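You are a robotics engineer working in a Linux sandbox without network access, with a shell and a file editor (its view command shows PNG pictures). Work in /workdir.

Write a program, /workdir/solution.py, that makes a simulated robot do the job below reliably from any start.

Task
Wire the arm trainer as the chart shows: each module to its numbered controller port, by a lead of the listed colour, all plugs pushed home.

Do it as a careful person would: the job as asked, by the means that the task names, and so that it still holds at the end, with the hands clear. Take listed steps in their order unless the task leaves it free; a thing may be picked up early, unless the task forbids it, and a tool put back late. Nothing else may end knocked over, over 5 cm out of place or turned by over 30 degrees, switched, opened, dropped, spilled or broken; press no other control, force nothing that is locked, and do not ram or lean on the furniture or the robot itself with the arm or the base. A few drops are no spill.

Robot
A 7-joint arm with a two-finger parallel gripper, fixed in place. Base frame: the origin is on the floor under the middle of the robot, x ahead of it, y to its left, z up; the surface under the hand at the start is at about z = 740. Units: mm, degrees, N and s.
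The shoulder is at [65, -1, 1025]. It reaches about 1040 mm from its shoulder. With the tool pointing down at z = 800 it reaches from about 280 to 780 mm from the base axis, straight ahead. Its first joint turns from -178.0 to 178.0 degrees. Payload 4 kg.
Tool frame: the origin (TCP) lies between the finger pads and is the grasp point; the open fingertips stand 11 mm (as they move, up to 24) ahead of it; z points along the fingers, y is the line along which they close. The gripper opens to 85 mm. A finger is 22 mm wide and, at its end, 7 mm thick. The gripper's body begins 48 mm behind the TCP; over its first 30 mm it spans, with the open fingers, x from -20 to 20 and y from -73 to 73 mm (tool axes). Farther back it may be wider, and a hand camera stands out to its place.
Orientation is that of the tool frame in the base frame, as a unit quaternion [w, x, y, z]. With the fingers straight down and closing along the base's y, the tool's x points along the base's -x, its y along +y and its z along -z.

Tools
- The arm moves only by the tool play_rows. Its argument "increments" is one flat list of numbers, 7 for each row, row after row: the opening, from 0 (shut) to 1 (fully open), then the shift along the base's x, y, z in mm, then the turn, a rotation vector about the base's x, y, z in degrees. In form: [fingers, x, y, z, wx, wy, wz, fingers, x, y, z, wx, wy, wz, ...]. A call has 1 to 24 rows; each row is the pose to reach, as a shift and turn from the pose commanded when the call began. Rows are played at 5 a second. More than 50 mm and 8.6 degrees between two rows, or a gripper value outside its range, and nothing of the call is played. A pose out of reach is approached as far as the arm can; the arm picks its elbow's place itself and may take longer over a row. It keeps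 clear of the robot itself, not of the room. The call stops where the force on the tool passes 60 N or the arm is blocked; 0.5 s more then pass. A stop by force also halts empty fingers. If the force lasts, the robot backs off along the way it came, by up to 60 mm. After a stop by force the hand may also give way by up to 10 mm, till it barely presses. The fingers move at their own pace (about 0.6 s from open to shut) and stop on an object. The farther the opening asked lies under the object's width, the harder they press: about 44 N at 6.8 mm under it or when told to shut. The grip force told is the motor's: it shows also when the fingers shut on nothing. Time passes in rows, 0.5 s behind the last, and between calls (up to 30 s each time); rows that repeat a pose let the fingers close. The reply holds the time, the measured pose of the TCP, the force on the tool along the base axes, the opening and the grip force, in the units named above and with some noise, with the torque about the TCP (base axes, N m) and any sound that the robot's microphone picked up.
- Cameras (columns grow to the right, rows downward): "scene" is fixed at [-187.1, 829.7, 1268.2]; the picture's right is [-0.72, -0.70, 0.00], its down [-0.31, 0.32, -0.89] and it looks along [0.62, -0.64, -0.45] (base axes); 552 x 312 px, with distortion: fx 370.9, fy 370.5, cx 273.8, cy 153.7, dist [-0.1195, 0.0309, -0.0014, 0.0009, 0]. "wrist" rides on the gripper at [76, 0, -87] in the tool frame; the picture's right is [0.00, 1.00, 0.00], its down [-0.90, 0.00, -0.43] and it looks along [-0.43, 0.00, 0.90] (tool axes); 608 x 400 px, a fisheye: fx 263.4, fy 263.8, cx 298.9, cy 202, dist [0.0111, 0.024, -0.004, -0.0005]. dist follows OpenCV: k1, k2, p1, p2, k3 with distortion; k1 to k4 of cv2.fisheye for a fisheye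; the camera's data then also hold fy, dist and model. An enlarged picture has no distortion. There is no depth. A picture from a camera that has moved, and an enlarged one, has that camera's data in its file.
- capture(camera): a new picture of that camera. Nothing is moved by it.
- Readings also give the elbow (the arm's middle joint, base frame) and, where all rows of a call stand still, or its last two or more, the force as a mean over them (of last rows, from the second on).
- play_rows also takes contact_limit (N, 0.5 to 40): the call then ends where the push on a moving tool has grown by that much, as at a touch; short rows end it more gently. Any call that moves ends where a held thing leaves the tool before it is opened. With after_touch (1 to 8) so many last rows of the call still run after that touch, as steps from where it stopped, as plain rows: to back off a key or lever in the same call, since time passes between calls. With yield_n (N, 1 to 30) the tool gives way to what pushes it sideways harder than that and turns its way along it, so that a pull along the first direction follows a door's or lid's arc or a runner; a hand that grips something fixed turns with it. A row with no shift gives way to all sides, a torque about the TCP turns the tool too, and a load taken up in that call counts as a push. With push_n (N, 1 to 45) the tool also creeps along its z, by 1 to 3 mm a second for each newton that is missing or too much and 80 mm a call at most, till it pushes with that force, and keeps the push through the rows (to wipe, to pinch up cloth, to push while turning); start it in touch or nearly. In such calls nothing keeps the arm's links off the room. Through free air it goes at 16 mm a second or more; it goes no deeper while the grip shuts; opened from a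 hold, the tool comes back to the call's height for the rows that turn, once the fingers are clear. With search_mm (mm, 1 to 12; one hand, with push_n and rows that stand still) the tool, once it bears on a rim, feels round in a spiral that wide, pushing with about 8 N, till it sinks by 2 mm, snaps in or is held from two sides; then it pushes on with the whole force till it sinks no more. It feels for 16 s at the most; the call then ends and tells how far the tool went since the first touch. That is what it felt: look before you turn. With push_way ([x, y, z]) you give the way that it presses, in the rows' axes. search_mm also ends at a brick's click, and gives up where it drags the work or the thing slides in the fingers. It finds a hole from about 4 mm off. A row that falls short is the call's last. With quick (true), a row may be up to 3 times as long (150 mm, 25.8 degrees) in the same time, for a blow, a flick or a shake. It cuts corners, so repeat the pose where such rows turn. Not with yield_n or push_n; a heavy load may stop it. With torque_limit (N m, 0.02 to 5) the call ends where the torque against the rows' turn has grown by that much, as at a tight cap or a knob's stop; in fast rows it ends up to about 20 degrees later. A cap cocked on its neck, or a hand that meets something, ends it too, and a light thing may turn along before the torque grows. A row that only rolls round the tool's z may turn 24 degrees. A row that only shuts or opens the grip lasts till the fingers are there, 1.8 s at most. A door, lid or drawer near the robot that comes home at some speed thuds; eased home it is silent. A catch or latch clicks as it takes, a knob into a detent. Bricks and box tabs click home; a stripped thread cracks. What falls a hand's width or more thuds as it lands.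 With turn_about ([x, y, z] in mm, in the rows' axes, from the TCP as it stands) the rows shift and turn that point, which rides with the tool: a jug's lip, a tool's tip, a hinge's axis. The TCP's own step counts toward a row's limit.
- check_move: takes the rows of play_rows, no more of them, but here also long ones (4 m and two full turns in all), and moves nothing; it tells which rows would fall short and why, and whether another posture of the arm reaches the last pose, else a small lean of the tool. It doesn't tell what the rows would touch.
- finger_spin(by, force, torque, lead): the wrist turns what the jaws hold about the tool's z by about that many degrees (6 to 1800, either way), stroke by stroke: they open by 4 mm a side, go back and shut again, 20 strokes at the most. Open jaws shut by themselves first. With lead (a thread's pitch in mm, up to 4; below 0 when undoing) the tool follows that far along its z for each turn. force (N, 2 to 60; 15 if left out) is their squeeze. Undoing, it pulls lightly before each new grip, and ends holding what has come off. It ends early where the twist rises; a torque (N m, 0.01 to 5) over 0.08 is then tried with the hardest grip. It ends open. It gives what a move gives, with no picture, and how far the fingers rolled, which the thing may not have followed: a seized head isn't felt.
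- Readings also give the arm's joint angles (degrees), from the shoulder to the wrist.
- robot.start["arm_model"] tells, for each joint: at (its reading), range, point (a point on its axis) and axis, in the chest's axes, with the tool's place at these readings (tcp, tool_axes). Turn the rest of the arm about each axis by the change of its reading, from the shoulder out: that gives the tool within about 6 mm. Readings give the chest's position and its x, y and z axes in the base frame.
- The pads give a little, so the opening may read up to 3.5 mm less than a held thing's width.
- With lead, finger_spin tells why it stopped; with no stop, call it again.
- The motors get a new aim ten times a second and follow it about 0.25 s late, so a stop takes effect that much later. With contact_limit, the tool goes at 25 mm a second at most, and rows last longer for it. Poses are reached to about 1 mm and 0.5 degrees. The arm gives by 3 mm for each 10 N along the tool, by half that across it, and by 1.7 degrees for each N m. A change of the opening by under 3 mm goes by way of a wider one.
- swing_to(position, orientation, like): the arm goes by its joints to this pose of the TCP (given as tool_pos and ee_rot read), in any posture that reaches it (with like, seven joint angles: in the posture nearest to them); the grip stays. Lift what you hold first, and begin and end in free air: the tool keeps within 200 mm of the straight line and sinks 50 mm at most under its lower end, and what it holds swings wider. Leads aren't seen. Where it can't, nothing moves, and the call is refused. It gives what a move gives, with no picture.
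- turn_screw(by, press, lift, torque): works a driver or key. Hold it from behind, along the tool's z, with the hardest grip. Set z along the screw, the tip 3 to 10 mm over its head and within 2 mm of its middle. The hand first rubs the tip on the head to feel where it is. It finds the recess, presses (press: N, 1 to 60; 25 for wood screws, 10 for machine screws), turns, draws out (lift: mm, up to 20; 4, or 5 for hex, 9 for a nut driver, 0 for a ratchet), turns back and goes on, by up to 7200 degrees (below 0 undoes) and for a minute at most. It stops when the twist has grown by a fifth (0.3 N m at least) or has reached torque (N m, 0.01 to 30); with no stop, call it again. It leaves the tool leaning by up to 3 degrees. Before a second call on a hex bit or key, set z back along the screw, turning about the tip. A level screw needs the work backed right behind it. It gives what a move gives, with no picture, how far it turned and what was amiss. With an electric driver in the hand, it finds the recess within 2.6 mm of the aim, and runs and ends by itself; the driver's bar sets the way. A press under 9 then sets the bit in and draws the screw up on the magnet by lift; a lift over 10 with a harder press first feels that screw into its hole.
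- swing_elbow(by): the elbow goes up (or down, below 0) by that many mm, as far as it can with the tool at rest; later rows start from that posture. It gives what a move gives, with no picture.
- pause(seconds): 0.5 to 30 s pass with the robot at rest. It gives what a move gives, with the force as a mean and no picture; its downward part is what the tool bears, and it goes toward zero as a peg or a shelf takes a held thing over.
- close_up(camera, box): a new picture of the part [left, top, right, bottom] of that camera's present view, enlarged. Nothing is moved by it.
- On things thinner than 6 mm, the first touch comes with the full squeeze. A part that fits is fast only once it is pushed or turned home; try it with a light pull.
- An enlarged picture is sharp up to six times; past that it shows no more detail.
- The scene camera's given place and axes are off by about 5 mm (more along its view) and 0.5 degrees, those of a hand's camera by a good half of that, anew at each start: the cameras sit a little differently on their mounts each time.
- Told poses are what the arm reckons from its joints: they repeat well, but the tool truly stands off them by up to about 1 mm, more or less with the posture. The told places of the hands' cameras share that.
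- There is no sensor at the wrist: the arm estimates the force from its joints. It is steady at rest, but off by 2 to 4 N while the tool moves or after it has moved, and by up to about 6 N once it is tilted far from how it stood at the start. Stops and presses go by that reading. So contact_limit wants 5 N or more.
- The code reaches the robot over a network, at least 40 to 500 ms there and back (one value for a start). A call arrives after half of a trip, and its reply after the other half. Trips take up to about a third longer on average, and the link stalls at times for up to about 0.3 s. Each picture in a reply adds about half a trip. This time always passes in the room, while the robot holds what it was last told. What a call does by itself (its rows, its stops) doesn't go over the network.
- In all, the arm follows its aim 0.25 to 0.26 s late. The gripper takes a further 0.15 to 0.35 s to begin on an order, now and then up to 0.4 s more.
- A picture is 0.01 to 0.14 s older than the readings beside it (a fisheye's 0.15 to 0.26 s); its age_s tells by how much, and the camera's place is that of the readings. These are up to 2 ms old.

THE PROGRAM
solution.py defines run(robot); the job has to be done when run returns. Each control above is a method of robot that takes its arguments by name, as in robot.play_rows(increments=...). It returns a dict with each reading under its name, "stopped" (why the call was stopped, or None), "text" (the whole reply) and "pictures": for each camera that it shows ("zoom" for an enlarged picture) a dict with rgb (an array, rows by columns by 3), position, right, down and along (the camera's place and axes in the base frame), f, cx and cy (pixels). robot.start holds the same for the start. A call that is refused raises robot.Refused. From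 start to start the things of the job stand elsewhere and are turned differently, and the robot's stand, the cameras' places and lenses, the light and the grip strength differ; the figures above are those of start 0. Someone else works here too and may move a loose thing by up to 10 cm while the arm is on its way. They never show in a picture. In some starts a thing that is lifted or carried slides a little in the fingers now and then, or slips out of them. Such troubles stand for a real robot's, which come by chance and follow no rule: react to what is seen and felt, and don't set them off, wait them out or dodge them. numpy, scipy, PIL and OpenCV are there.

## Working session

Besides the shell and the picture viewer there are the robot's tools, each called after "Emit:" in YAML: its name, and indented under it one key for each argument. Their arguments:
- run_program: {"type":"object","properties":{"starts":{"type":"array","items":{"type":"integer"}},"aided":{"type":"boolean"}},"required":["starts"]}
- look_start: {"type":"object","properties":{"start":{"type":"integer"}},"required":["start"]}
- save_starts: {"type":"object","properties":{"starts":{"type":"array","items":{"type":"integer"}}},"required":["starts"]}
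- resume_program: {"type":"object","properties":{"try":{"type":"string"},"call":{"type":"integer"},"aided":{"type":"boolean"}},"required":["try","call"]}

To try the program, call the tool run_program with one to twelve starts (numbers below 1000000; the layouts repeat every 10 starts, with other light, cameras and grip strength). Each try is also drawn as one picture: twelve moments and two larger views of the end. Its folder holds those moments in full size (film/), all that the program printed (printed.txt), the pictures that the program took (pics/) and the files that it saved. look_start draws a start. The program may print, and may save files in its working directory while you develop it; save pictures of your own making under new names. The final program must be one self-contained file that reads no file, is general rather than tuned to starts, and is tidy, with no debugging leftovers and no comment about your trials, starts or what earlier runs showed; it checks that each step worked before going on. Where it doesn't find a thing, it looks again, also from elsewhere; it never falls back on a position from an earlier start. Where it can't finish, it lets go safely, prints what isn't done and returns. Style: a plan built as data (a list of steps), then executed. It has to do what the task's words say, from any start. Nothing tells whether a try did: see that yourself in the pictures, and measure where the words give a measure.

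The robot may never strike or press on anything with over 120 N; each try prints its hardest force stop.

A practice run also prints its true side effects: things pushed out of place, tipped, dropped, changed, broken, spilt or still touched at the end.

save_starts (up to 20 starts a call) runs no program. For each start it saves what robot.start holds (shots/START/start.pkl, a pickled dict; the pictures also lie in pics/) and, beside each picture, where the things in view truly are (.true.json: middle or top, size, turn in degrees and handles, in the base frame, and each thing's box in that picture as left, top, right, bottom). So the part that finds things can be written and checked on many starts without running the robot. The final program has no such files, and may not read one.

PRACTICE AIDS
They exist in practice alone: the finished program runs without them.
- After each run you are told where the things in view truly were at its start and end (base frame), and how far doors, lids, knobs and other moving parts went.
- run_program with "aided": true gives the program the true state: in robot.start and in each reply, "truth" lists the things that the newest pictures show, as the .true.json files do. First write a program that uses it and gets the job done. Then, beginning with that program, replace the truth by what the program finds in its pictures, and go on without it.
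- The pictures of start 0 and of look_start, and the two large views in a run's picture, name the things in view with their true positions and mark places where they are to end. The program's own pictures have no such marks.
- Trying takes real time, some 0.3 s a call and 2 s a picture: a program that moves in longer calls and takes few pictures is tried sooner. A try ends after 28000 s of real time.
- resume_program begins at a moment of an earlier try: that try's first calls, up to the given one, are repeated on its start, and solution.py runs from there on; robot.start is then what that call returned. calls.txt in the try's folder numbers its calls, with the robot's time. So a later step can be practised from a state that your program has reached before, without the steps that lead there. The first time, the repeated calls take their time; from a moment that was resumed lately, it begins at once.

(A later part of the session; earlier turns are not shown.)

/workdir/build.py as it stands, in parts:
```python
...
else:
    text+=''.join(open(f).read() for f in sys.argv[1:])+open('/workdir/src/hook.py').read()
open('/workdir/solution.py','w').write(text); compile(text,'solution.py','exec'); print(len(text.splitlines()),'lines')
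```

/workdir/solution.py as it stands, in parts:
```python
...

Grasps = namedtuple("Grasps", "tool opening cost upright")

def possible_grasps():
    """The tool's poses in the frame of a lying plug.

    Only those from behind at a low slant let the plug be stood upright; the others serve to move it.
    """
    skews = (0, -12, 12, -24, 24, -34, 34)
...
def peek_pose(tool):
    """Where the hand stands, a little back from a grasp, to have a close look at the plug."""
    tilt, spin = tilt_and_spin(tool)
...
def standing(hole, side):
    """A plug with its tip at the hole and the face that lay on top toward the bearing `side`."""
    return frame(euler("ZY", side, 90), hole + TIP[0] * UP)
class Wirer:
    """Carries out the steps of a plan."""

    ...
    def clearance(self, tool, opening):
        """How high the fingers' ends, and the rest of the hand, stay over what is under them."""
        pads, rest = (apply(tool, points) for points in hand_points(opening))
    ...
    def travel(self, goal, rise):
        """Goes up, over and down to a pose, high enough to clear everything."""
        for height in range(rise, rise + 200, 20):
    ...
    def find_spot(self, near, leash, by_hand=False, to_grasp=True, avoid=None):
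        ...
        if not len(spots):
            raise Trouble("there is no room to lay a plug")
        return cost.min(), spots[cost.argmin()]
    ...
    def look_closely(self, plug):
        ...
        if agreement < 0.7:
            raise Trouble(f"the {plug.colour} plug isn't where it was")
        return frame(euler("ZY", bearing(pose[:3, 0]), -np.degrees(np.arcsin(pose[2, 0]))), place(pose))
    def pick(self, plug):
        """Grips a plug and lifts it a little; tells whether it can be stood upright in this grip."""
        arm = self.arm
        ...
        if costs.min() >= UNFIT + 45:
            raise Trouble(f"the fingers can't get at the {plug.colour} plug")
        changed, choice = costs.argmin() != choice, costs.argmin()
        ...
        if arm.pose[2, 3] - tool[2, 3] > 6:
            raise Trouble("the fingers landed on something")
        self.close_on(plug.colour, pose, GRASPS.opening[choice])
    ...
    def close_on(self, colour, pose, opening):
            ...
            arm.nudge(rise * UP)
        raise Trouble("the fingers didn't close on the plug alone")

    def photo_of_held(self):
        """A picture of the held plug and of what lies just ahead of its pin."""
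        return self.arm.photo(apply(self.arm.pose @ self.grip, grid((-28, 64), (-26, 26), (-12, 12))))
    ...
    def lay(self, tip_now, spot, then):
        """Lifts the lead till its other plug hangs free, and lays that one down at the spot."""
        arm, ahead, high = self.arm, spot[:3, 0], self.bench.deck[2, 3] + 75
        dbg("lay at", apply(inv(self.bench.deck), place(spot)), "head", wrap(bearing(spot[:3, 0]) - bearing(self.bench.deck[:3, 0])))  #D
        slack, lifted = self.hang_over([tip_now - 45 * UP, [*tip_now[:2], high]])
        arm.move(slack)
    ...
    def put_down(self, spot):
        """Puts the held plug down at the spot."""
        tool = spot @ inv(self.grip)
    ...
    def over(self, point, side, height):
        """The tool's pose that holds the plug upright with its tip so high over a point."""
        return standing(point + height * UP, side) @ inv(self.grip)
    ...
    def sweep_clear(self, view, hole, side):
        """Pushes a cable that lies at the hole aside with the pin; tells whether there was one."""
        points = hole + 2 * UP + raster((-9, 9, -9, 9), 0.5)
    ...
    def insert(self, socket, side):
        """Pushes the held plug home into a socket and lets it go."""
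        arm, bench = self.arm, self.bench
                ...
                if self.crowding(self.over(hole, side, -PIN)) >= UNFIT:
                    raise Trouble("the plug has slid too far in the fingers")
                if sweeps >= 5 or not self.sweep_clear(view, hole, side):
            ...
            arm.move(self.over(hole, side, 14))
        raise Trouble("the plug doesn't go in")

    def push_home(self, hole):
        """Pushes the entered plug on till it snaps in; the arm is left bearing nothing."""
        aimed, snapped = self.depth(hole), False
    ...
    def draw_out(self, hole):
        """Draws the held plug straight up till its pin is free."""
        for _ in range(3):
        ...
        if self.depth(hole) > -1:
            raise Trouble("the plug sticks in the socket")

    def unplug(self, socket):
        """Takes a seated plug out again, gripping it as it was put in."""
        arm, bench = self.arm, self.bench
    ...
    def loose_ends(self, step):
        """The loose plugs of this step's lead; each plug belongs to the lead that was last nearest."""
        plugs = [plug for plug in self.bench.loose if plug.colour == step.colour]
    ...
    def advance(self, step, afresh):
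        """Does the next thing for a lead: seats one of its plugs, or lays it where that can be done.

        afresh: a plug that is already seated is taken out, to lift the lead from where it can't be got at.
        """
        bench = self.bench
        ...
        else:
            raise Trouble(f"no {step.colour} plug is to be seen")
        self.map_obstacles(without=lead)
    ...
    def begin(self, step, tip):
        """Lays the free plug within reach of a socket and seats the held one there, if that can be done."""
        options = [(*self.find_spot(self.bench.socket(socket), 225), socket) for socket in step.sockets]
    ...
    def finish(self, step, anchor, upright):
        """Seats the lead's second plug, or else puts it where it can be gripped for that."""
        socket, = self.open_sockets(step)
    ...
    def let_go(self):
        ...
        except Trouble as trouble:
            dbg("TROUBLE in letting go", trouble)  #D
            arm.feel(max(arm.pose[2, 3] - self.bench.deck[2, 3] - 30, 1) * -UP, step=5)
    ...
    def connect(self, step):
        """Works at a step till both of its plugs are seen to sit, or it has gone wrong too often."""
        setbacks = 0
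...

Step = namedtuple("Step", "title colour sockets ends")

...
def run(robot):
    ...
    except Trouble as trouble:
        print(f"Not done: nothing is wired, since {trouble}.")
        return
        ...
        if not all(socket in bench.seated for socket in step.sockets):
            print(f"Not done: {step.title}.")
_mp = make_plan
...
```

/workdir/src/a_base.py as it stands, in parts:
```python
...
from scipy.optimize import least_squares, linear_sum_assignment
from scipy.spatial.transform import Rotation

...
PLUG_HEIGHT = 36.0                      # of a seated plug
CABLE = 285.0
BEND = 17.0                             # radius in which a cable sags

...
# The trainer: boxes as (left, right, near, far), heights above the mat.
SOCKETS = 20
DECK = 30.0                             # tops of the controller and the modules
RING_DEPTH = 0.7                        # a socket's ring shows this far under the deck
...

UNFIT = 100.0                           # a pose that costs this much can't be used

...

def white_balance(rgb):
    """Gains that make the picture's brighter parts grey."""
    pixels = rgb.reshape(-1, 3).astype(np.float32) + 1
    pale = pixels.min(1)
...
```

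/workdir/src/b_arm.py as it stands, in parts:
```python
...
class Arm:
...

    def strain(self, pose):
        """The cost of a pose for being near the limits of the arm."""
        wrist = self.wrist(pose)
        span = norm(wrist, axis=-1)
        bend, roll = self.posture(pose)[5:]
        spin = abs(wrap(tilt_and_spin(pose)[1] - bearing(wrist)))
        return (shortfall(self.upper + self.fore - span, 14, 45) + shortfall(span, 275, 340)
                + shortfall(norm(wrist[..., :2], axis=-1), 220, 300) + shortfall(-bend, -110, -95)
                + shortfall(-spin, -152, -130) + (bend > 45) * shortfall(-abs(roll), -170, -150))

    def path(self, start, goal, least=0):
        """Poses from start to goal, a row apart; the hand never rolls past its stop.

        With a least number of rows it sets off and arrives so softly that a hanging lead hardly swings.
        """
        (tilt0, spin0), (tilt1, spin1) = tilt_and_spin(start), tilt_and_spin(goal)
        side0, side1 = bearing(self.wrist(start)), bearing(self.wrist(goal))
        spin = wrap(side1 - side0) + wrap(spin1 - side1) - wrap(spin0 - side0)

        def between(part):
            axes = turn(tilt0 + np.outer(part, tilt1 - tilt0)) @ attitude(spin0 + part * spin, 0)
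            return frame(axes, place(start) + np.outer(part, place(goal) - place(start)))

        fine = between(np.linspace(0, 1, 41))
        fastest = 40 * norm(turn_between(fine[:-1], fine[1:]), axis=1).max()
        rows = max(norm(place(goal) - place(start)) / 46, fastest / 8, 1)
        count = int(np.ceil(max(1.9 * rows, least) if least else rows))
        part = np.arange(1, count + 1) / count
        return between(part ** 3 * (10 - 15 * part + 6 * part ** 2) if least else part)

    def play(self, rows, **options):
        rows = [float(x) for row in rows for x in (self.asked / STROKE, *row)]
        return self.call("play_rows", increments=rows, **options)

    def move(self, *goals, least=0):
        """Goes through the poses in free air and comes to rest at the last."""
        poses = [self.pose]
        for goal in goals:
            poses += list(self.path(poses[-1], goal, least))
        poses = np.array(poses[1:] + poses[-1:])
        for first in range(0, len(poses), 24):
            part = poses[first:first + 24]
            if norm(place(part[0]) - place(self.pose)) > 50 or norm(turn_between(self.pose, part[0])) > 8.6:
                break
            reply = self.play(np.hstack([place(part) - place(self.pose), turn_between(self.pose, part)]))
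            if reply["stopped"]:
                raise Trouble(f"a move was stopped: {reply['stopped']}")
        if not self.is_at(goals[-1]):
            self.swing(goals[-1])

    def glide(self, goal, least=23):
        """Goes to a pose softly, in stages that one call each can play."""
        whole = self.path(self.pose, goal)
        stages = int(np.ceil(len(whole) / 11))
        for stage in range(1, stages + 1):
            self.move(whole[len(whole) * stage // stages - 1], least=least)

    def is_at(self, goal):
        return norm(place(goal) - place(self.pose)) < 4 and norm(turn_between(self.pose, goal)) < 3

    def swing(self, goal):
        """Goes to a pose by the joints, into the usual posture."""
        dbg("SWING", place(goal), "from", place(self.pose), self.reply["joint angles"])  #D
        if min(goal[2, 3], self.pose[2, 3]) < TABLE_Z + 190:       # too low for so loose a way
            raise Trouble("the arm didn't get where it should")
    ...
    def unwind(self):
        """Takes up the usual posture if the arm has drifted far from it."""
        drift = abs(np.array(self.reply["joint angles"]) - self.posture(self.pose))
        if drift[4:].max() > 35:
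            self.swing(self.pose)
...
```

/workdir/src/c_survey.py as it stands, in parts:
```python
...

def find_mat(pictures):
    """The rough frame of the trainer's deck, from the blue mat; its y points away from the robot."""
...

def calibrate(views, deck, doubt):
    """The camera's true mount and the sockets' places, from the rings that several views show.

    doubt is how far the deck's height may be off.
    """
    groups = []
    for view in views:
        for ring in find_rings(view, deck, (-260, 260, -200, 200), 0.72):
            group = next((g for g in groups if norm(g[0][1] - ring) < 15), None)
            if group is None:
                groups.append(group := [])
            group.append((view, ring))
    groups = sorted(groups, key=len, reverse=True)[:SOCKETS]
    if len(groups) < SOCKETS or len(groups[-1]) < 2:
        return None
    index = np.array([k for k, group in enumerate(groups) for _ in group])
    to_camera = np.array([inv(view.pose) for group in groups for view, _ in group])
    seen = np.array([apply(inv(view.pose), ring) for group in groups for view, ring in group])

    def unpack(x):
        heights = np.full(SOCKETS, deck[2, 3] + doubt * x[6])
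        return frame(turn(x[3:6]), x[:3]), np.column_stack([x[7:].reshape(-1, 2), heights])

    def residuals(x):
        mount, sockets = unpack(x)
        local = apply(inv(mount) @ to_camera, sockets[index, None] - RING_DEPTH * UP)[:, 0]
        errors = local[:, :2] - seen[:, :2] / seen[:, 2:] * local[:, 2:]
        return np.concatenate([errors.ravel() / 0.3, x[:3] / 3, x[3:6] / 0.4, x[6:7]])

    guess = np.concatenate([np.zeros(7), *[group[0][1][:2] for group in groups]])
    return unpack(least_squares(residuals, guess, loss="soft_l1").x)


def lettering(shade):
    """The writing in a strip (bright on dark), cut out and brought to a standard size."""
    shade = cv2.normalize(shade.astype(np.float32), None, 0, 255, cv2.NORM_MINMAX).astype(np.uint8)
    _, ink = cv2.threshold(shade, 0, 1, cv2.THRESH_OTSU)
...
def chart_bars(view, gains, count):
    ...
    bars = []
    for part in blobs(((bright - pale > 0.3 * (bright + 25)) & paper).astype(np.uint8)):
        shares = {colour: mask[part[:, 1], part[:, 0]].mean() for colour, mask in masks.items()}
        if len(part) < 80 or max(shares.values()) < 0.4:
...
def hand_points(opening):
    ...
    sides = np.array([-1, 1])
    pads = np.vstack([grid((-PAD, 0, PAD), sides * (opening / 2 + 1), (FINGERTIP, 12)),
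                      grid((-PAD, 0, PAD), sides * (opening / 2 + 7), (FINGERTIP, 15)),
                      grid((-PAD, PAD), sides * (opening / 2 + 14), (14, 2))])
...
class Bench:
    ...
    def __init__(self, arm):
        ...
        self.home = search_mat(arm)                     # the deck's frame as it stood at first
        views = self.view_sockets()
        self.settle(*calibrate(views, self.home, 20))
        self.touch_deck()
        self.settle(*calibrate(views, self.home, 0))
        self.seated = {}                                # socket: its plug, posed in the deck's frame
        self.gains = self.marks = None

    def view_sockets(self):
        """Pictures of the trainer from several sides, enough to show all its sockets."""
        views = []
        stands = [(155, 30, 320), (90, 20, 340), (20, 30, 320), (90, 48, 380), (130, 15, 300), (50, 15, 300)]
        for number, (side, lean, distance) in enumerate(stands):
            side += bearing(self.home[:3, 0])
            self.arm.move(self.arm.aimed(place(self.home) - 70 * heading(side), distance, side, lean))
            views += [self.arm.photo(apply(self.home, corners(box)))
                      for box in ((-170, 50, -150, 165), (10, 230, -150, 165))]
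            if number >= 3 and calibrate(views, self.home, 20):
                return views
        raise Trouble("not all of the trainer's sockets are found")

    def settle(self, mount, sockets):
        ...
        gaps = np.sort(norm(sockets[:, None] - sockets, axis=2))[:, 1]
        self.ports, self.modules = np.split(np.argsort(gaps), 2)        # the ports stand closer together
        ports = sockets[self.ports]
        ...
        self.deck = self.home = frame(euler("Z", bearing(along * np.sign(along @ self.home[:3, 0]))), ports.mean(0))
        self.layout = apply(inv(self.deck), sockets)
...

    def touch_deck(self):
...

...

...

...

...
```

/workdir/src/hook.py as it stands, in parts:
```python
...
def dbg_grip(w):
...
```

View /workdir/v/a.png

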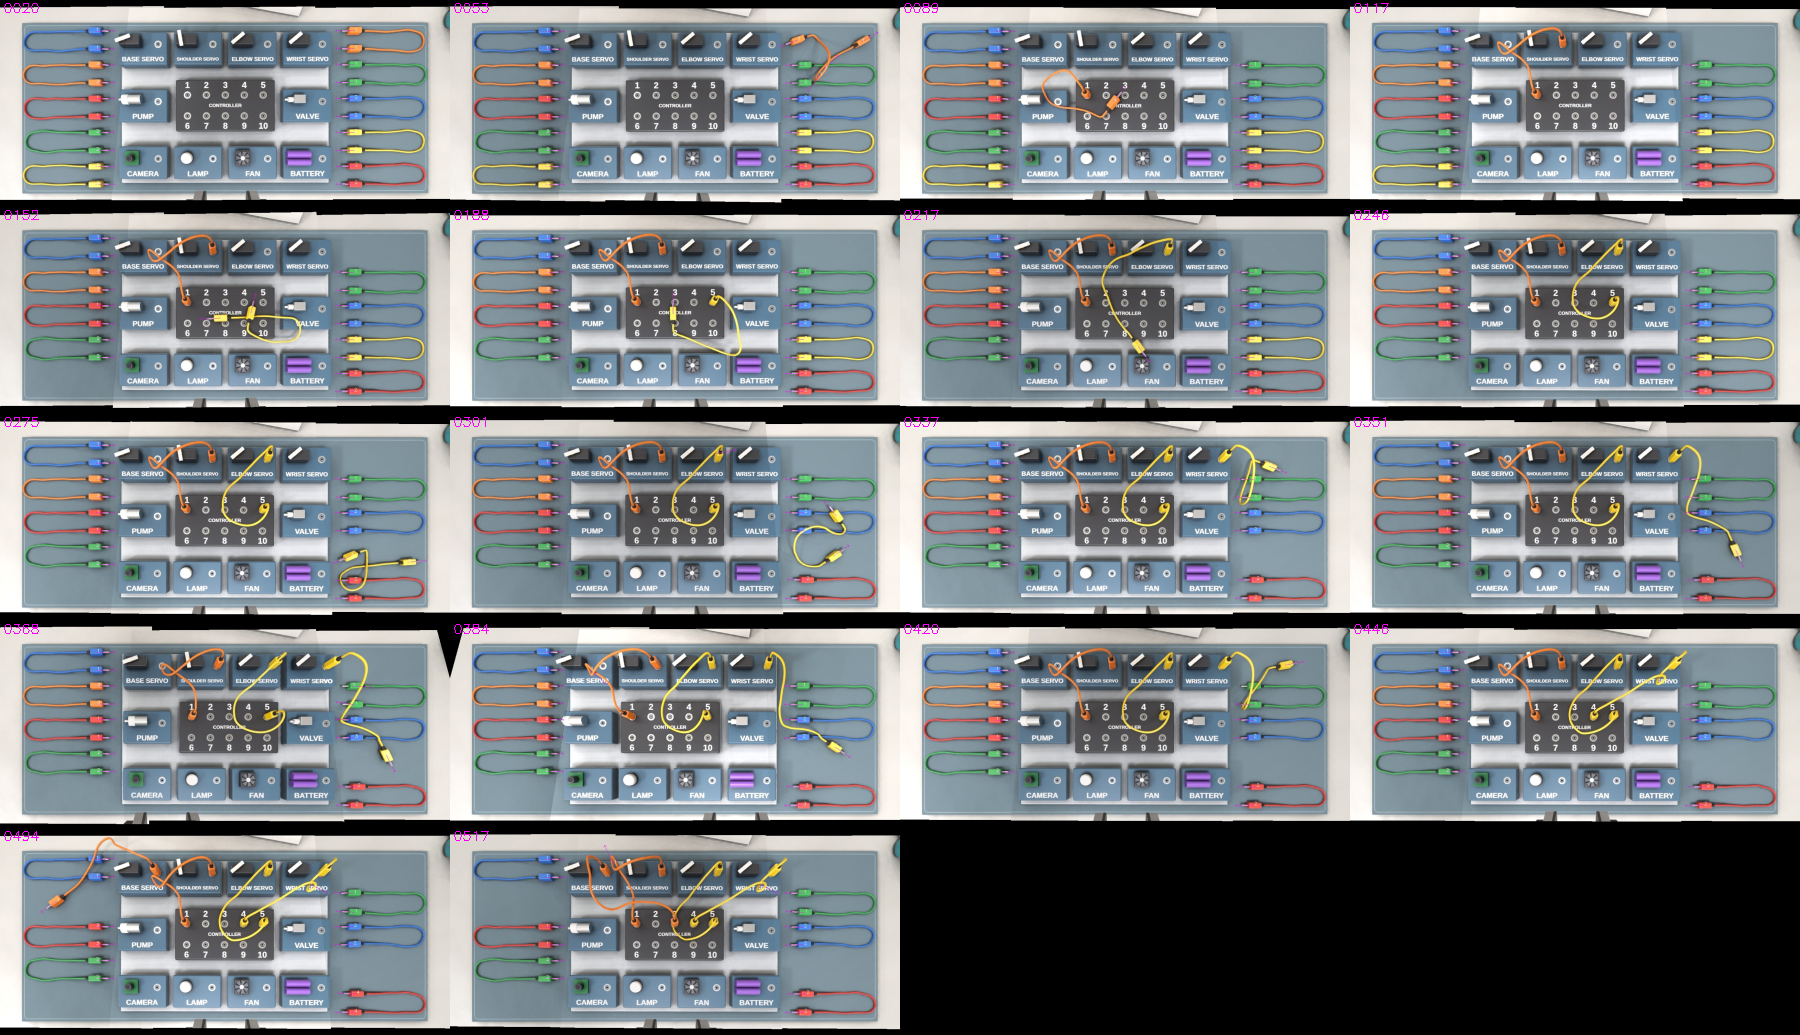

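```bash
cd /workdir && cat > dev/t.py <<'E'
import re,glob,numpy as np
for f in sorted(glob.glob('/workdir/runs/0[01][0-9]_*/log.txt')):
    d=[];F=[]
    for l in open(f):
        m=re.match(r'\[(\d+)\] deck (\[.*?\]) (\S+) marks (\d+)',l)
        if m: d.append((int(m[1]),*eval(m[2])[:2],float(m[3]),int(m[4])))
        m=re.match(r'\[(\d+)\]\s+\.\. play_rows (\d+) t (\S+).* p (\[.*?\]) F (\[.*?\])',l)
        if m and eval(m[4])[2]>860: F.append(eval(m[5]))
    if d:
        d=np.array(d); j=np.linalg.norm(np.diff(d[:,1:3],axis=0),axis=1) if len(d)>1 else np.zeros(1)
        F=np.array(F); h=np.linalg.norm(F[:,:2],axis=1)
        print(f[14:-8],len(d),'jumps',[(int(d[k+1,0]),round(j[k],1)) for k in np.flatnonzero(j>2)],'minmarks',d[:,4].min(),'F',np.percentile(h,[50,90,99,100]).round(1),np.percentile(F[:,2],[0,1,50,99,100]).round(1))
E
python dev/t.py; grep -h "isn't where\|stopped:" runs/01[0-2]*/log.txt | cut -c1-60,150-260 | sort | uniq -c | sort -rn | head -20; grep -h "stopped" runs/01[0-2]*/log.txt | sed 's/.*stopped/stopped/' | sed 's/[0-9.]\+/N/g' | sort | uniq -c | sort -rn | head
```

```text
008_start10 4 jumps [] minmarks 526.0 F [1.  1.5 1.7 1.7] [-2.3 -2.3 -1.6 -0.2 -0.2]
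008_start13 4 jumps [] minmarks 511.0 F [1.6 2.5 3.  3.1] [-1.5 -1.5 -0.8 -0.2 -0.2]
008_start15 4 jumps [] minmarks 472.0 F [0.9 1.5 1.6 1.6] [-2.3 -2.3 -0.   1.7  1.8]
008_start17 4 jumps [] minmarks 521.0 F [0.8 1.2 2.2 2.3] [-1.6 -1.6 -0.2  0.2  0.2]
009_start10 3 jumps [] minmarks 476.0 F [0.6 1.6 1.7 1.7] [-2.9 -2.9 -1.5 -0.2 -0.2]
009_start17 3 jumps [] minmarks 512.0 F [1.1 1.4 2.2 2.3] [-1.1 -1.1 -0.4  0.6  0.6]
010_start10 6 jumps [] minmarks 528.0 F [0.9 1.7 2.4 2.5] [-4.8 -4.6 -2.  -0.   0. ]
010_start17 31 jumps [] minmarks 446.0 F [1.4 2.3 2.8 2.9] [-1.6 -1.6  0.   1.6  1.8]
011_start20 3 jumps [] minmarks 512.0 F [1.1 2.2 2.9 2.9] [-1.8 -1.7  0.   1.3  1.3]
011_start23 5 jumps [] minmarks 513.0 F [1.8 2.7 3.4 3.4] [-0.9 -0.6  1.9  3.5  3.7]
012_start21 36 jumps [(259, np.float64(3.7)), (329, np.float64(2.4)), (464, np.float64(3.4)), (797, np.float64(3.3)), (1151, np.float64(3.2)), (1557, np.float64(2.1))] minmarks 401.0 F [2.9 4.5 5.3 5.7] [-1.5 -1.2  1.2  3.3  3.7]
012_start22 49 jumps [(163, np.float64(2.0)), (428, np.float64(2.0)), (448, np.float64(176.3)), (489, np.float64(2.5)), (498, np.float64(4.3)), (538, np.float64(3.2)), (570, np.float64(2.2)), (586, np.float64(3.3)), (634, np.float64(2.8)), (651, np.float64(4.4)), (699, np.float64(2.7)), (715, np.float64(4.5)), (779, np.float64(3.0)), (843, np.float64(3.0)), (907, np.float64(3.5))] minmarks 154.0 F [1.9 3.1 6.9 8.4] [-3.4 -3.1  0.   2.  16.1]
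012_start23 39 jumps [(47, np.float64(2.8)), (79, np.float64(2.9)), (111, np.float64(2.8)), (239, np.float64(27.9)), (255, np.float64(3.5)), (287, np.float64(2.9)), (453, np.float64(3.5)), (485, np.float64(3.0)), (584, np.float64(2.2)), (594, np.float64(3.8))] minmarks 500.0 F [2.  3.  3.7 4.1] [-0.8 -0.6  1.7  3.9  4. ]
012_start24 18 jumps [] minmarks 467.0 F [1.1 2.  2.8 2.8] [-5.7 -4.9 -1.3  1.   1.1]
012_start25 38 jumps [(867, np.float64(2.1)), (943, np.float64(2.1))] minmarks 473.0 F [1.1 1.9 2.7 2.9] [-2.7 -2.2 -0.4  1.1  1.5]
012_start26 22 jumps [] minmarks 459.0 F [1.6 2.6 3.4 3.5] [-2.6 -2.3 -1.   0.5  0.6]
012_start27 49 jumps [(207, np.float64(2.3)), (257, np.float64(4.4)), (500, np.float64(2.2)), (557, np.float64(2.0)), (770, np.float64(2.0)), (979, np.float64(3.5)), (1107, np.float64(4.1)), (1129, np.float64(2.3)), (1312, np.float64(2.1)), (1335, np.float64(4.1)), (1459, np.float64(2.2)), (1476, np.float64(3.6)), (1511, np.float64(2.4)), (1528, np.float64(4.2)), (1536, np.float64(2.1)), (1552, np.float64(2.3)), (1569, np.float64(4.4)), (1579, np.float64(2.0)), (1706, np.float64(2.2)), (1784, np.float64(4.2)), (1861, np.float64(2.3)), (1937, np.float64(2.3)), (1998, np.float64(2.1))] minmarks 421.0 F [1.1 2.1 3.1 3.2] [-3.2 -2.8 -0.7  1.5  2.2]
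012_start28 3 jumps [(27, np.float64(2.1)), (33, np.float64(3.9))] minmarks 538.0 F [2.1 2.8 3.6 3.7] [-0.8 -0.8  0.1  2.3  2.5]
      1 [835] TROUBLE a move was stopped: stopped in row 1: the held
      1 [439] TROUBLE a move was stopped: stopped in row 2: the forcnded pose is now the measured one
      1 [402] TROUBLE the orange plug isn't where it was
      1 [370] TROUBLE the orange plug isn't where it was
      1 [305] TROUBLE the yellow plug isn't where it was
      1 [289] TROUBLE the yellow plug isn't where it was
      1 [281] TROUBLE the yellow plug isn't where it was
      1 [251] TROUBLE a move was stopped: stopped in row 2: the held
      1 [249] TROUBLE the yellow plug isn't where it was
      1 [157] TROUBLE the green plug isn't where it was
      1 [1546] TROUBLE the orange plug isn't where it was
      1 [1538] TROUBLE the orange plug isn't where it was
      1 [1530] TROUBLE the orange plug isn't where it was
      1 [1505] TROUBLE the orange plug isn't where it was
      1 [112] TROUBLE the green plug isn't where it was
      1 <run_path>.Trouble: a move was stopped: stopped in row 24: t commanded pose is now the measured one
      1     raise Trouble(f"a move was stopped: {reply['stopped']}")
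    477 stopped in row N: the force on the tool changed by as much as was asked; the commanded pos
     36 stopped in row N: the force on the tool changed by as much as was asked; the commanded po
      5 stopped in row N: the held thing left the tool; the commanded pose is now the measured one
      2 stopped in row N: the force on the tool passed its limit at N N (the readings are from after the stop); the commanded pose is now the measured one
      2 stopped in row N: the force on the tool passed its limit at N N (the readings are from a
      1 stopped']}")
      1 stopped in row N: the force on the tool passed its limit at N N (the readings are from af
```

```bash
cd /workdir && awk -F'[][]' '$2>=196 && $2<=240' runs/012_start23/log.txt | grep -v 'fit near\|blob\|truth' | sed 's/real [0-9]* //; s/ q \[.*\]//' | cut -c1-150; cat runs/012_start23/printed.txt | head; grep -n "held thing" runs/0*/log.txt | cut -c1-140
```

```text
[196]   .. play_rows 3 t 338.10 p [657.7, 171.1, 807.8] F [-0.4, 0.3, 5.2] o 12.10
[196] home [-1.43, -0.04, -15.18]
[197]   .. play_rows 2 t 339.40 p [656.9, 172.2, 806.8] F [0.4, -0.2, 1.7] o 25.00
[198]   .. play_rows 4 t 340.80 p [639.7, 200.9, 906.8] F [-2.9, 0.1, 0.4] o 25.00
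[199]   .. play_rows 14 t 344.20 p [513.1, 107.1, 1065.6] F [-3.8, -0.3, 0.9] o 25.00
[202] deck [-0.19, 0.38, 0.0] -0.02 marks 606
[203]   .. play_rows 8 t 351.10 p [551.3, 156.7, 870.3] F [-1.9, -1.1, 1.5] o 25.00
[204] pick yellow [-34.97, -5.0, 3.6] head 117.00 grasp 15 12.06 0.00 -1.30 18.21 pitch 0.76
[205]   .. play_rows 4 t 353.10 p [566.1, 198.7, 819.4] F [-2.1, -1.6, 1.4] o 25.00
[206]   .. play_rows 4 t 354.50 p [566.2, 198.9, 804.7] F [-2.7, -0.9, 2.7] o 25.00
[207]   .. play_rows 2 t 356.20 p [565.8, 198.7, 804.9] F [-2.9, -0.4, 5.8] o 12.10
[208] held tip [15.53, -0.25, 46.41] angle 44.49 1.14
[209]    TRUE [-1.64, -0.26, 2.82] tilt 90 est 89.12 force 26.60
[210]   .. play_rows 3 t 358.10 p [566.8, 198.3, 863.7] F [-2.0, -2.3, 2.3] o 12.10
[210] side 230 want 170.00 6.04
[210] loop [141.13, 161.4, 0.0] 0.70 0.70
[211]   .. play_rows 24 t 363.70 p [822.4, 208.3, 879.0] F [-2.0, -1.7, 1.4] o 12.50
[212]   .. play_rows 4 t 365.10 p [844.8, 208.5, 879.0] F [-0.9, -1.9, 2.2] o 12.50
[213]   .. play_rows 6 t 366.90 p [730.0, 203.5, 837.8] F [-1.2, -1.5, 1.8] o 12.10
[214] held tip [16.39, 0.65, 46.76] angle 44.91 0.91
[215]    TRUE [-2.06, 0.99, 3.17] tilt 1 est 0.69 force 27.50
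[215] ring 7 [84.0, 122.0, 0.0] [[1.08, 0.62, -0.7]]
[216]   .. play_rows 3 t 368.80 p [731.4, 201.6, 828.1] F [-2.3, -2.1, 2.7] o 12.10
[217]   .. play_rows 10 t 370.90 p [731.5, 201.6, 822.2] F [-1.5, -1.5, 2.9] o 12.10 stopped in row 8: the force on the tool changed by as much as was
[217] depth 2.43 offset (0, 0) off [-0.43, 0.56, -2.43]
[218]   .. play_rows 3 t 372.10 p [731.6, 202.3, 831.0] F [-1.1, -1.5, 3.1] o 12.10
[219]   .. play_rows 2 t 373.00 p [730.6, 201.9, 837.9] F [-0.5, -0.8, 1.1] o 12.10
[220] held tip [16.27, 1.18, 46.83] angle 44.98 1.05
[221]    TRUE [-2.8, 0.55, 2.61] tilt 0 est 0.36 force 27.20
[221] ring 7 [84.0, 122.0, 0.0] [[-0.38, 0.41, -0.7]]
[222]   .. play_rows 3 t 375.00 p [730.1, 200.7, 828.1] F [-0.2, -1.0, 2.6] o 12.10
[223]   .. play_rows 10 t 377.40 p [730.7, 200.6, 822.2] F [-3.8, -1.8, 1.8] o 12.10 stopped in row 8: the force on the tool changed by as much as was
[223] depth 2.38 offset (2.6, 0) off [-0.42, 0.26, -2.38]
[224]   .. play_rows 3 t 378.50 p [730.1, 200.9, 830.7] F [-1.3, 0.3, 2.2] o 12.10
[225]   .. play_rows 2 t 379.50 p [732.0, 201.9, 838.2] F [-2.0, -1.0, 1.7] o 12.10
[226] held tip [16.27, 0.82, 46.95] angle 45.08 1.05
[227]    TRUE [-2.46, 1.15, 3.23] tilt 0 est 0.11 force 26.60
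[227] ring 7 [84.0, 122.0, 0.0] [[-0.79, 0.96, -0.7]]
[228]   .. play_rows 3 t 381.40 p [734.0, 204.7, 828.6] F [-2.2, -0.1, 2.5] o 12.10
[229]   .. play_rows 10 t 383.90 p [734.8, 205.2, 818.2] F [-0.5, -0.2, 4.3] o 12.10 stopped in row 9: the force on the tool changed by as much as was
[229] depth 6.47 offset (-2.6, 0) off [-1.04, 0.02, -6.47]
[230]   .. play_rows 5 t 385.50 p [734.3, 205.0, 812.9] F [-2.6, -1.7, 10.5] o 12.10
[230] push False 11.55 [-2.6, -1.7, 10.5]
[231]   .. play_rows 5 t 387.00 p [734.4, 204.8, 811.7] F [-3.1, -0.3, 11.2] o 12.10
[231] push False 12.74 [-3.1, -0.3, 11.2]
[232]   .. play_rows 5 t 388.60 p [734.4, 204.9, 807.9] F [-3.9, -2.5, 12.6] o 12.10 heard: snap
[232] push True 16.60 [-3.9, -2.5, 12.6]
[233]   .. play_rows 3 t 389.80 p [734.5, 205.1, 808.1] F [0.3, -0.1, 2.5] o 12.10
[233] home [-0.83, -0.01, -16.55]
[234]   .. play_rows 2 t 391.10 p [733.5, 205.3, 808.2] F [-1.6, 0.0, 2.1] o 25.00
[235]   .. play_rows 4 t 393.30 p [714.4, 179.5, 909.7] F [-0.6, 0.1, 1.4] o 25.00 heard: pop, pop
[236]   .. play_rows 24 t 399.50 p [513.4, 108.1, 1066.8] F [-2.1, -0.4, 1.3] o 25.00 heard: thud
[239] deck [-15.56, -22.92, 0.0] -0.55 marks 575
[239] UNSEATED 4
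[239] UNSEATED 7
[240]   .. play_rows 9 t 406.50 p [592.7, 66.7, 877.3] F [-2.5, -0.5, 3.2] o 36.70
Not done: row 1 of the chart (orange lead).
Not done: row 5 of the chart (yellow lead).
Not done: row 4 of the chart (yellow lead).
runs/012_start25/log.txt:1454:[835]   .. play_rows 3 t 1469.00 real 3468 p [410.0, 485.8, 783.8] F [2.3, 0.3, 2.1] o 6.80 q [24, 70, -39, 57
runs/012_start25/log.txt:1455:[835] TROUBLE a move was stopped: stopped in row 1: the held thing left the tool; the commanded pose is now th
runs/012_start27/log.txt:398:[251]   .. play_rows 2 t 334.80 real 775 p [584.4, 242.5, 837.4] F [-0.5, -1.7, 0.1] o 0.00 q [30, 64, 51, 67, 
runs/012_start27/log.txt:399:[251] TROUBLE a move was stopped: stopped in row 2: the held thing left the tool; the commanded pose is now the
runs/012_start27/log.txt:2501:[1464]   .. play_rows 2 t 1997.00 real 4437 p [423.2, 496.5, 789.4] F [-0.7, -0.3, 0.7] o 0.00 q [82, 75, 18, 
```

```bash
cd /workdir && grep -n "heard: .*\(pop\|thud\)" runs/0*/log.txt | sed 's/real [0-9]* //; s/ q \[.*\]//' | cut -c1-170; cat > dev/t.py <<'E'
import sys; sys.path.insert(0,'/workdir/dev')
from rp import *
c=calls('012_start23')
ims=[];names=[]
for n in (209,215,221,227):
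    ims.append(view(c,n).rgb); names.append(n)
for n in (214,226):
    ims.append(view(c,n).rgb); names.append(n)
sheet(ims,3,600,names=names)
print([ (k,list(c[k][2].get('pictures',{}))) for k in range(230,237)])
E
python dev/t.py
```

```text
runs/012_start21/log.txt:468:[264]   .. play_rows 7 t 362.30 p [512.2, 309.5, 832.2] F [-0.5, 3.3, 1.8] o 12.00 heard: pop
runs/012_start21/log.txt:747:[445]   .. play_rows 11 t 601.40 p [364.4, 263.4, 1065.8] F [0.6, 1.1, -0.1] o 24.70 heard: thud
runs/012_start21/log.txt:1485:[802]   .. play_rows 7 t 1104.90 p [604.0, 241.1, 833.7] F [0.9, -0.1, 0.2] o 12.00 heard: pop
runs/012_start21/log.txt:2070:[1156]   .. play_rows 7 t 1546.50 p [605.8, 243.3, 832.6] F [1.6, 0.2, 2.1] o 12.00 heard: pop
runs/012_start21/log.txt:2771:[1562]   .. play_rows 7 t 2101.20 p [543.9, 424.6, 836.1] F [-0.7, 2.9, -1.2] o 12.50 heard: pop
runs/012_start22/log.txt:415:[191]   .. play_rows 7 t 372.10 p [536.2, 306.3, 833.5] F [-0.9, -0.4, -1.1] o 11.90 heard: pop
runs/012_start23/log.txt:601:[235]   .. play_rows 4 t 393.30 p [714.4, 179.5, 909.7] F [-0.6, 0.1, 1.4] o 25.00 heard: pop, pop
runs/012_start23/log.txt:602:[236]   .. play_rows 24 t 399.50 p [513.4, 108.1, 1066.8] F [-2.1, -0.4, 1.3] o 25.00 heard: thud
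runs/012_start24/log.txt:372:[213]   .. play_rows 4 t 410.60 p [696.1, 151.3, 907.6] F [0.5, -1.0, 0.7] o 24.80 heard: pop
runs/012_start24/log.txt:743:[389]   .. play_rows 7 t 765.10 p [795.0, 133.1, 831.3] F [-0.9, -0.3, -4.9] o 11.90 heard: pop
runs/012_start25/log.txt:336:[159]   .. play_rows 7 t 316.40 p [509.9, 243.2, 829.3] F [2.9, 0.0, 0.0] o 12.00 heard: pop
runs/012_start26/log.txt:197:[107]   .. play_rows 4 t 179.20 p [635.9, 124.5, 918.2] F [-0.1, -0.1, -2.2] o 25.30 heard: thud
runs/012_start27/log.txt:1035:[631]   .. play_rows 7 t 822.60 p [584.2, 240.0, 836.4] F [-2.4, -1.4, -3.3] o 11.80 heard: pop
runs/012_start27/log.txt:3777:[2081]   .. play_rows 7 t 2974.80 p [637.8, 198.5, 833.7] F [-1.5, 0.0, 0.5] o 11.80 heard: pop
[(230, []), (231, []), (232, []), (233, []), (234, []), (235, []), (236, [])]
```

View /workdir/v/a.png

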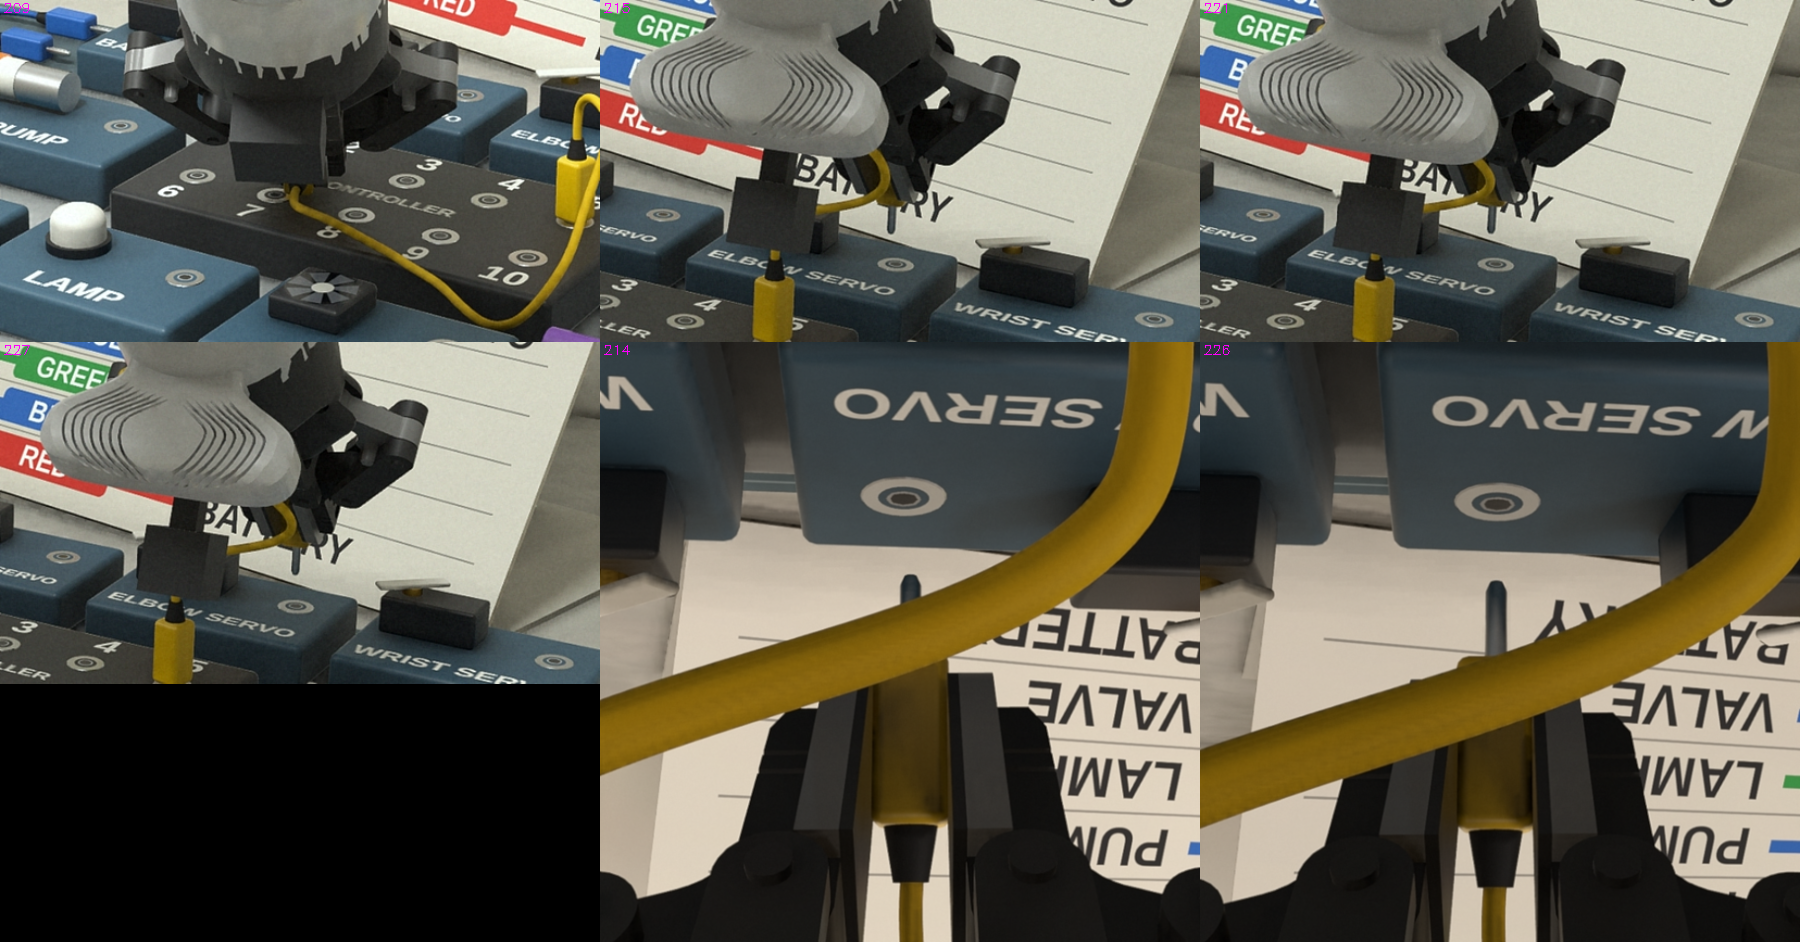

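```bash
cd /workdir && rm -rf src_v2 && cp -r src src_v2 && python - <<'E'
import re
def sub(path, old, new):
    t=open(path).read(); assert t.count(old)==1,(path,old,t.count(old)); open(path,'w').write(t.replace(old,new))
def between(path, a, b, new):
    t=open(path).read(); i=t.index(a); j=t.index(b,i) if b else len(t); open(path,'w').write(t[:i]+new+t[j:])
A,B,C='src/a_base.py','src/b_arm.py','src/c_survey.py'
sub(A,'''CABLE = 285.0
BEND = 17.0                             # radius in which a cable sags''','''CABLE = 284.0
BEND = 22.0                             # the length over which a hanging cable bends''')
sub(A,'SOCKETS = 20\n','')
sub(A,'UNFIT = 100.0  ','UNFIT = 1000.0 ')
sub(A,'from scipy.spatial.transform','from scipy.spatial.distance import cdist\nfrom scipy.spatial.transform')
sub(A,'''

def white_balance(rgb):''','''
    def cover(self, image, pose, half_sizes, value):
        """Paints over a box where it shows, in an image that matches the picture."""
        outline = self.project(apply(pose, grid((-1, 1), (-1, 1), (-1, 1)) * half_sizes))
        return cv2.fillConvexPoly(image, cv2.convexHull(np.rint(outline).astype(np.int32)), value)


def white_balance(rgb):''')

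between(B,'    def strain(self, pose):','    def play(self','''    def strain(self, pose):
        """The cost of a pose for being near the limits of the arm."""
        wrist = self.wrist(pose)
        span = norm(wrist, axis=-1)
        _, shoulder, _, _, _, bend, roll = self.posture(pose)
        spin = abs(wrap(tilt_and_spin(pose)[1] - bearing(wrist)))
        return (shortfall(self.upper + self.fore - span, 14, 45) + shortfall(span, 275, 340)
                + shortfall(norm(wrist[..., :2], axis=-1), 220, 300) + shortfall(shoulder, 0, 16)
                + shortfall(-bend, -110, -95) + shortfall(-spin, -152, -130)
                + (bend > 45) * shortfall(-abs(roll), -170, -150))

    def within_reach(self, pose):
        """The pose, shifted toward the robot or away from it if the usual posture needs that."""
        wrist = self.wrist(pose)
        level, height = norm(wrist[..., :2], axis=-1), wrist[..., 2]
        near = np.sqrt(np.maximum((self.fore + 3) ** 2 - (height - self.upper) ** 2, 222 ** 2))
        far = np.sqrt(np.maximum((self.upper + self.fore - 14.5) ** 2 - height ** 2, 0))
        return shifted(pose, (np.clip(level, near, far) - level)[..., None] * heading(bearing(wrist)))

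    def path(self, start, goal, least=0):
        """Poses from start to goal, a row apart; the hand never rolls past its stop.

        With a least number of rows it sets off and arrives so softly that a hanging lead hardly swings.
        """
        (tilt0, spin0), (tilt1, spin1) = tilt_and_spin(start), tilt_and_spin(goal)
        side0, side1 = bearing(self.wrist(start)), bearing(self.wrist(goal))
        spin = wrap(side1 - side0) + wrap(spin1 - side1) - wrap(spin0 - side0)

        def between(part):
            axes = turn(tilt0 + np.outer(part, tilt1 - tilt0)) @ attitude(spin0 + part * spin, 0)
            return self.within_reach(frame(axes, place(start) + np.outer(part, place(goal) - place(start))))

        fine = between(np.linspace(0, 1, 41))
        rows = max(40 * norm(np.diff(place(fine), axis=0), axis=1).max() / 46,
                   40 * norm(turn_between(fine[:-1], fine[1:]), axis=1).max() / 8, 1)
        count = int(np.ceil(max(1.9 * rows, least) if least else rows))
        part = np.arange(1, count + 1) / count
        poses = between(part ** 3 * (10 - 15 * part + 6 * part ** 2) if least else part)
        return np.concatenate([fine[:1], poses]) if norm(place(fine[0]) - place(start)) > 2 else poses

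''')
between(B,'    def move(self','    def glide(self','''    def move(self, *goals, least=0):
        """Goes through the poses in free air and comes to rest at the last."""
        for attempt in range(3):
            goals = self.follow(goals, least)
            if not goals:
                return
            dbg("SHORT", attempt, place(goals[0]), "from", place(self.pose), self.reply["joint angles"])  #D
            if attempt == 1:
                with suppress(Trouble):
                    self.call("swing_elbow", by=300)
        self.swing(self.within_reach(goals[-1]))

    def follow(self, goals, least):
        """Plays the way through the poses; gives those that are left where the arm fell short."""
        poses, ends = [self.pose], []
        for goal in goals:
            poses += list(self.path(poses[-1], goal, least))
            ends.append(len(poses) - 1)
        poses = np.array(poses + poses[-1:])
        for first in range(1, len(poses), 24):
            part = poses[first:first + 24]
            reply = self.play(np.hstack([place(part) - place(self.pose), turn_between(self.pose, part)]))
            if reply["stopped"]:
                raise Trouble(f"a move was stopped: {reply['stopped']}")
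            if not self.is_at(part[-1]):
                off = norm(place(part) - place(self.pose), axis=1) + 5 * norm(turn_between(self.pose, part), axis=1)
                return [goal for goal, end in zip(goals, ends) if end > first + off.argmin()] or goals[-1:]
        return []

''')
sub(B,'''        drift = abs(np.array(self.reply["joint angles"]) - self.posture(self.pose))
        if drift[4:].max() > 35:''','''        if abs(np.array(self.reply["joint angles"]) - self.posture(self.pose)).max() > 35:''')
sub(B,'return norm(place(goal) - place(self.pose)) < 4 and norm(turn_between(self.pose, goal)) < 3','return norm(place(goal) - place(self.pose)) < 4 and norm(turn_between(self.pose, goal)) < 2.5')

sub(C,'''def find_mat(pictures):''','''# The sockets in the deck's frame, whose origin is the middle of the controller's top.
SOCKETS = np.vstack([grid((-76, -38, 0, 38, 76), (-21, 21), (0,)),
                     grid((-135, -25, 85, 195), (-107, 123), (0,)), grid((-135, 195), (8,), (0,))])
PORTS, MODULES = np.split(np.arange(len(SOCKETS)), 2)


def find_mat(pictures):''')
between(C,'def calibrate(views','def lettering','''def calibrate(views, deck, doubt):
    """The camera's true mount and the deck's frame, from the sockets that several views show.

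    doubt is how far the deck's height may be off.
    """
    sights = [(view, ring) for view in views for ring in find_rings(view, deck, (-280, 280, -200, 200), 0.72)]
    if len(sights) < 30:
        return None
    rings, votes = np.array([ring for _, ring in sights]), []
    for angle in range(-10, 11):
        shifts = (apply(inv(deck), rings)[:, None] - SOCKETS @ euler("Z", angle).T).reshape(-1, 3)
        support = np.exp(-(cdist(shifts, shifts) / 8) ** 2).sum(1)
        votes.append((support.max(), angle, *shifts[support.argmax()]))
    _, angle, *shift = max(votes)
    deck = deck @ frame(euler("Z", angle), shift)
    gaps = cdist(rings, apply(deck, SOCKETS))
    sure = gaps.min(1) < 15
    sockets = SOCKETS[gaps.argmin(1)[sure]] - RING_DEPTH * UP
    to_camera = np.array([inv(view.pose) for view, _ in sights])[sure]
    seen = apply(to_camera, rings[sure, None])[:, 0]

    def unpack(x):
        return frame(turn(x[3:6]), x[:3]), deck @ frame(euler("Z", x[9]), (x[7], x[8], doubt * x[6]))

    def residuals(x):
        mount, true_deck = unpack(x)
        local = apply(inv(mount) @ to_camera @ true_deck, sockets[:, None])[:, 0]
        errors = local[:, :2] - seen[:, :2] / seen[:, 2:] * local[:, 2:]
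        return np.concatenate([errors.ravel() / 0.3, x[:3] / 3, x[3:6] / 0.4, x[6:7]])

    fit = least_squares(residuals, np.zeros(10), loss="soft_l1")
    dbg("calibrate", len(sights), int(sure.sum()), len(np.unique(sockets, axis=0)), "rms", 0.3 * fit.fun[:-7].std(), "mount", fit.x[:3], fit.x[3:6], "deck", place(unpack(fit.x)[1]), bearing(unpack(fit.x)[1][:3, 0]))  #D
    return unpack(fit.x) if len(np.unique(sockets, axis=0)) >= 17 and np.median(abs(fit.fun)) < 4 else None


''')
sub(C,'''    for part in blobs(((bright - pale > 0.3 * (bright + 25)) & paper).astype(np.uint8)):
''','''    coloured = ((bright - pale > 0.3 * (bright + 25)) & paper).astype(np.uint8)
    for part in blobs(cv2.morphologyEx(coloured, cv2.MORPH_CLOSE, np.ones((1, 7)))):      # letters may cut a bar
''')
sub(C,'''    pads = np.vstack([grid((-PAD, 0, PAD), sides * (opening / 2 + 1), (FINGERTIP, 12)),
''','''    pads = np.vstack([grid((-PAD, 0, PAD), sides * (BODY[1] + 2), (FINGERTIP, 12)),
                      grid((-PAD, 0, PAD), sides * (opening / 2 + 1), (FINGERTIP, 12)),
''')
between(C,'        views = self.view_sockets()','    def touch_deck','''        views = self.view_sockets()
        arm.mount, self.home = calibrate(views, self.home, 20)
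        self.touch_deck()
        arm.mount, self.home = calibrate(views, self.home, 0) or (arm.mount, self.home)
        self.deck = self.home
        self.seated = {}                                # socket: its plug, posed in the deck's frame
        self.gains = self.marks = None

    def view_sockets(self):
        """Pictures of the trainer with the hand turned different ways, enough to calibrate by."""
        views = []
        for along, side in ((-70, 160), (-70, 20), (130, 20), (130, 130), (30, 140), (30, 40), (-70, 90)):
            side += bearing(self.home[:3, 0])
            self.arm.move(self.arm.aimed(apply(self.home, along * AHEAD) - 80 * heading(side), 300, side, 25))
            views.append(self.arm.photo(apply(self.home, corners((along - 130, along + 130, -150, 165)))))
            if len(views) >= 4 and calibrate(views, self.home, 20):
                return views
        raise Trouble("the trainer's sockets aren't found")

''')
t=open(C).read()
t=t.replace('self.layout','SOCKETS').replace('self.modules','MODULES').replace('self.ports','PORTS')
open(C,'w').write(t)
sub(C,'''"""The chart's rows as (colour, port's socket, module's socket, port's place on the chart)."""''','''"""The chart's rows as (colour, port's socket, module's socket)."""''')
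between(C,'        for socket in list(self.seated):','        self.map_relief()','''        for socket in list(self.seated):
            if not self.still_seated(socket):
                dbg("UNSEATED", socket)  #D
                del self.seated[socket]
''')
sub(C,'''    def top_view(self):''','''    def still_seated(self, socket):
        """Whether a plug's colour shows over its socket, and the socket's ring doesn't."""
        plug = self.seated[socket]
        mask = self.masks[plug.colour]
        body = self.top.cover(np.zeros_like(mask), self.deck @ plug.pose, BODY - 1, 1) > 0
        dbg2("seated", socket, mask[body].mean())  #D
        return mask[body].mean() > 0.1 and not find_rings(
            self.top, self.deck @ frame(origin=SOCKETS[socket]), (-13, 13, -13, 13), 0.75)

    def top_view(self):''')
sub(C,'''        self.solid.add(self.home, (MAT[1] + 15, 740, -60, 500), 40)     # things may lie beside it
''','''        self.solid.add(self.home, (MAT[1] + 15, 740, -60, 500), 40)     # things may lie beside it
        self.widened = self.solid.copy(margin=10)
''')
between(C,'''
        def cover(image, pose, half_sizes, value):''','        for colour, mask in self.masks.items():','''        cover = self.top.cover
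''')
E
cat > src/d_work.py <<'E'
# ---------------------------------------------------------------------------- the work

Grasps = namedtuple("Grasps", "tool opening cost upright")


def possible_grasps():
    """The tool's poses in the frame of a lying plug.

    Only those from behind at a low slant let the plug be stood upright; the others serve to move it.
    """
    skews = (0, -12, 12, -24, 24, -34, 34)
    side, lean, skew = np.vstack([grid((0,), (60, 55, 50, 45), skews[:5]),
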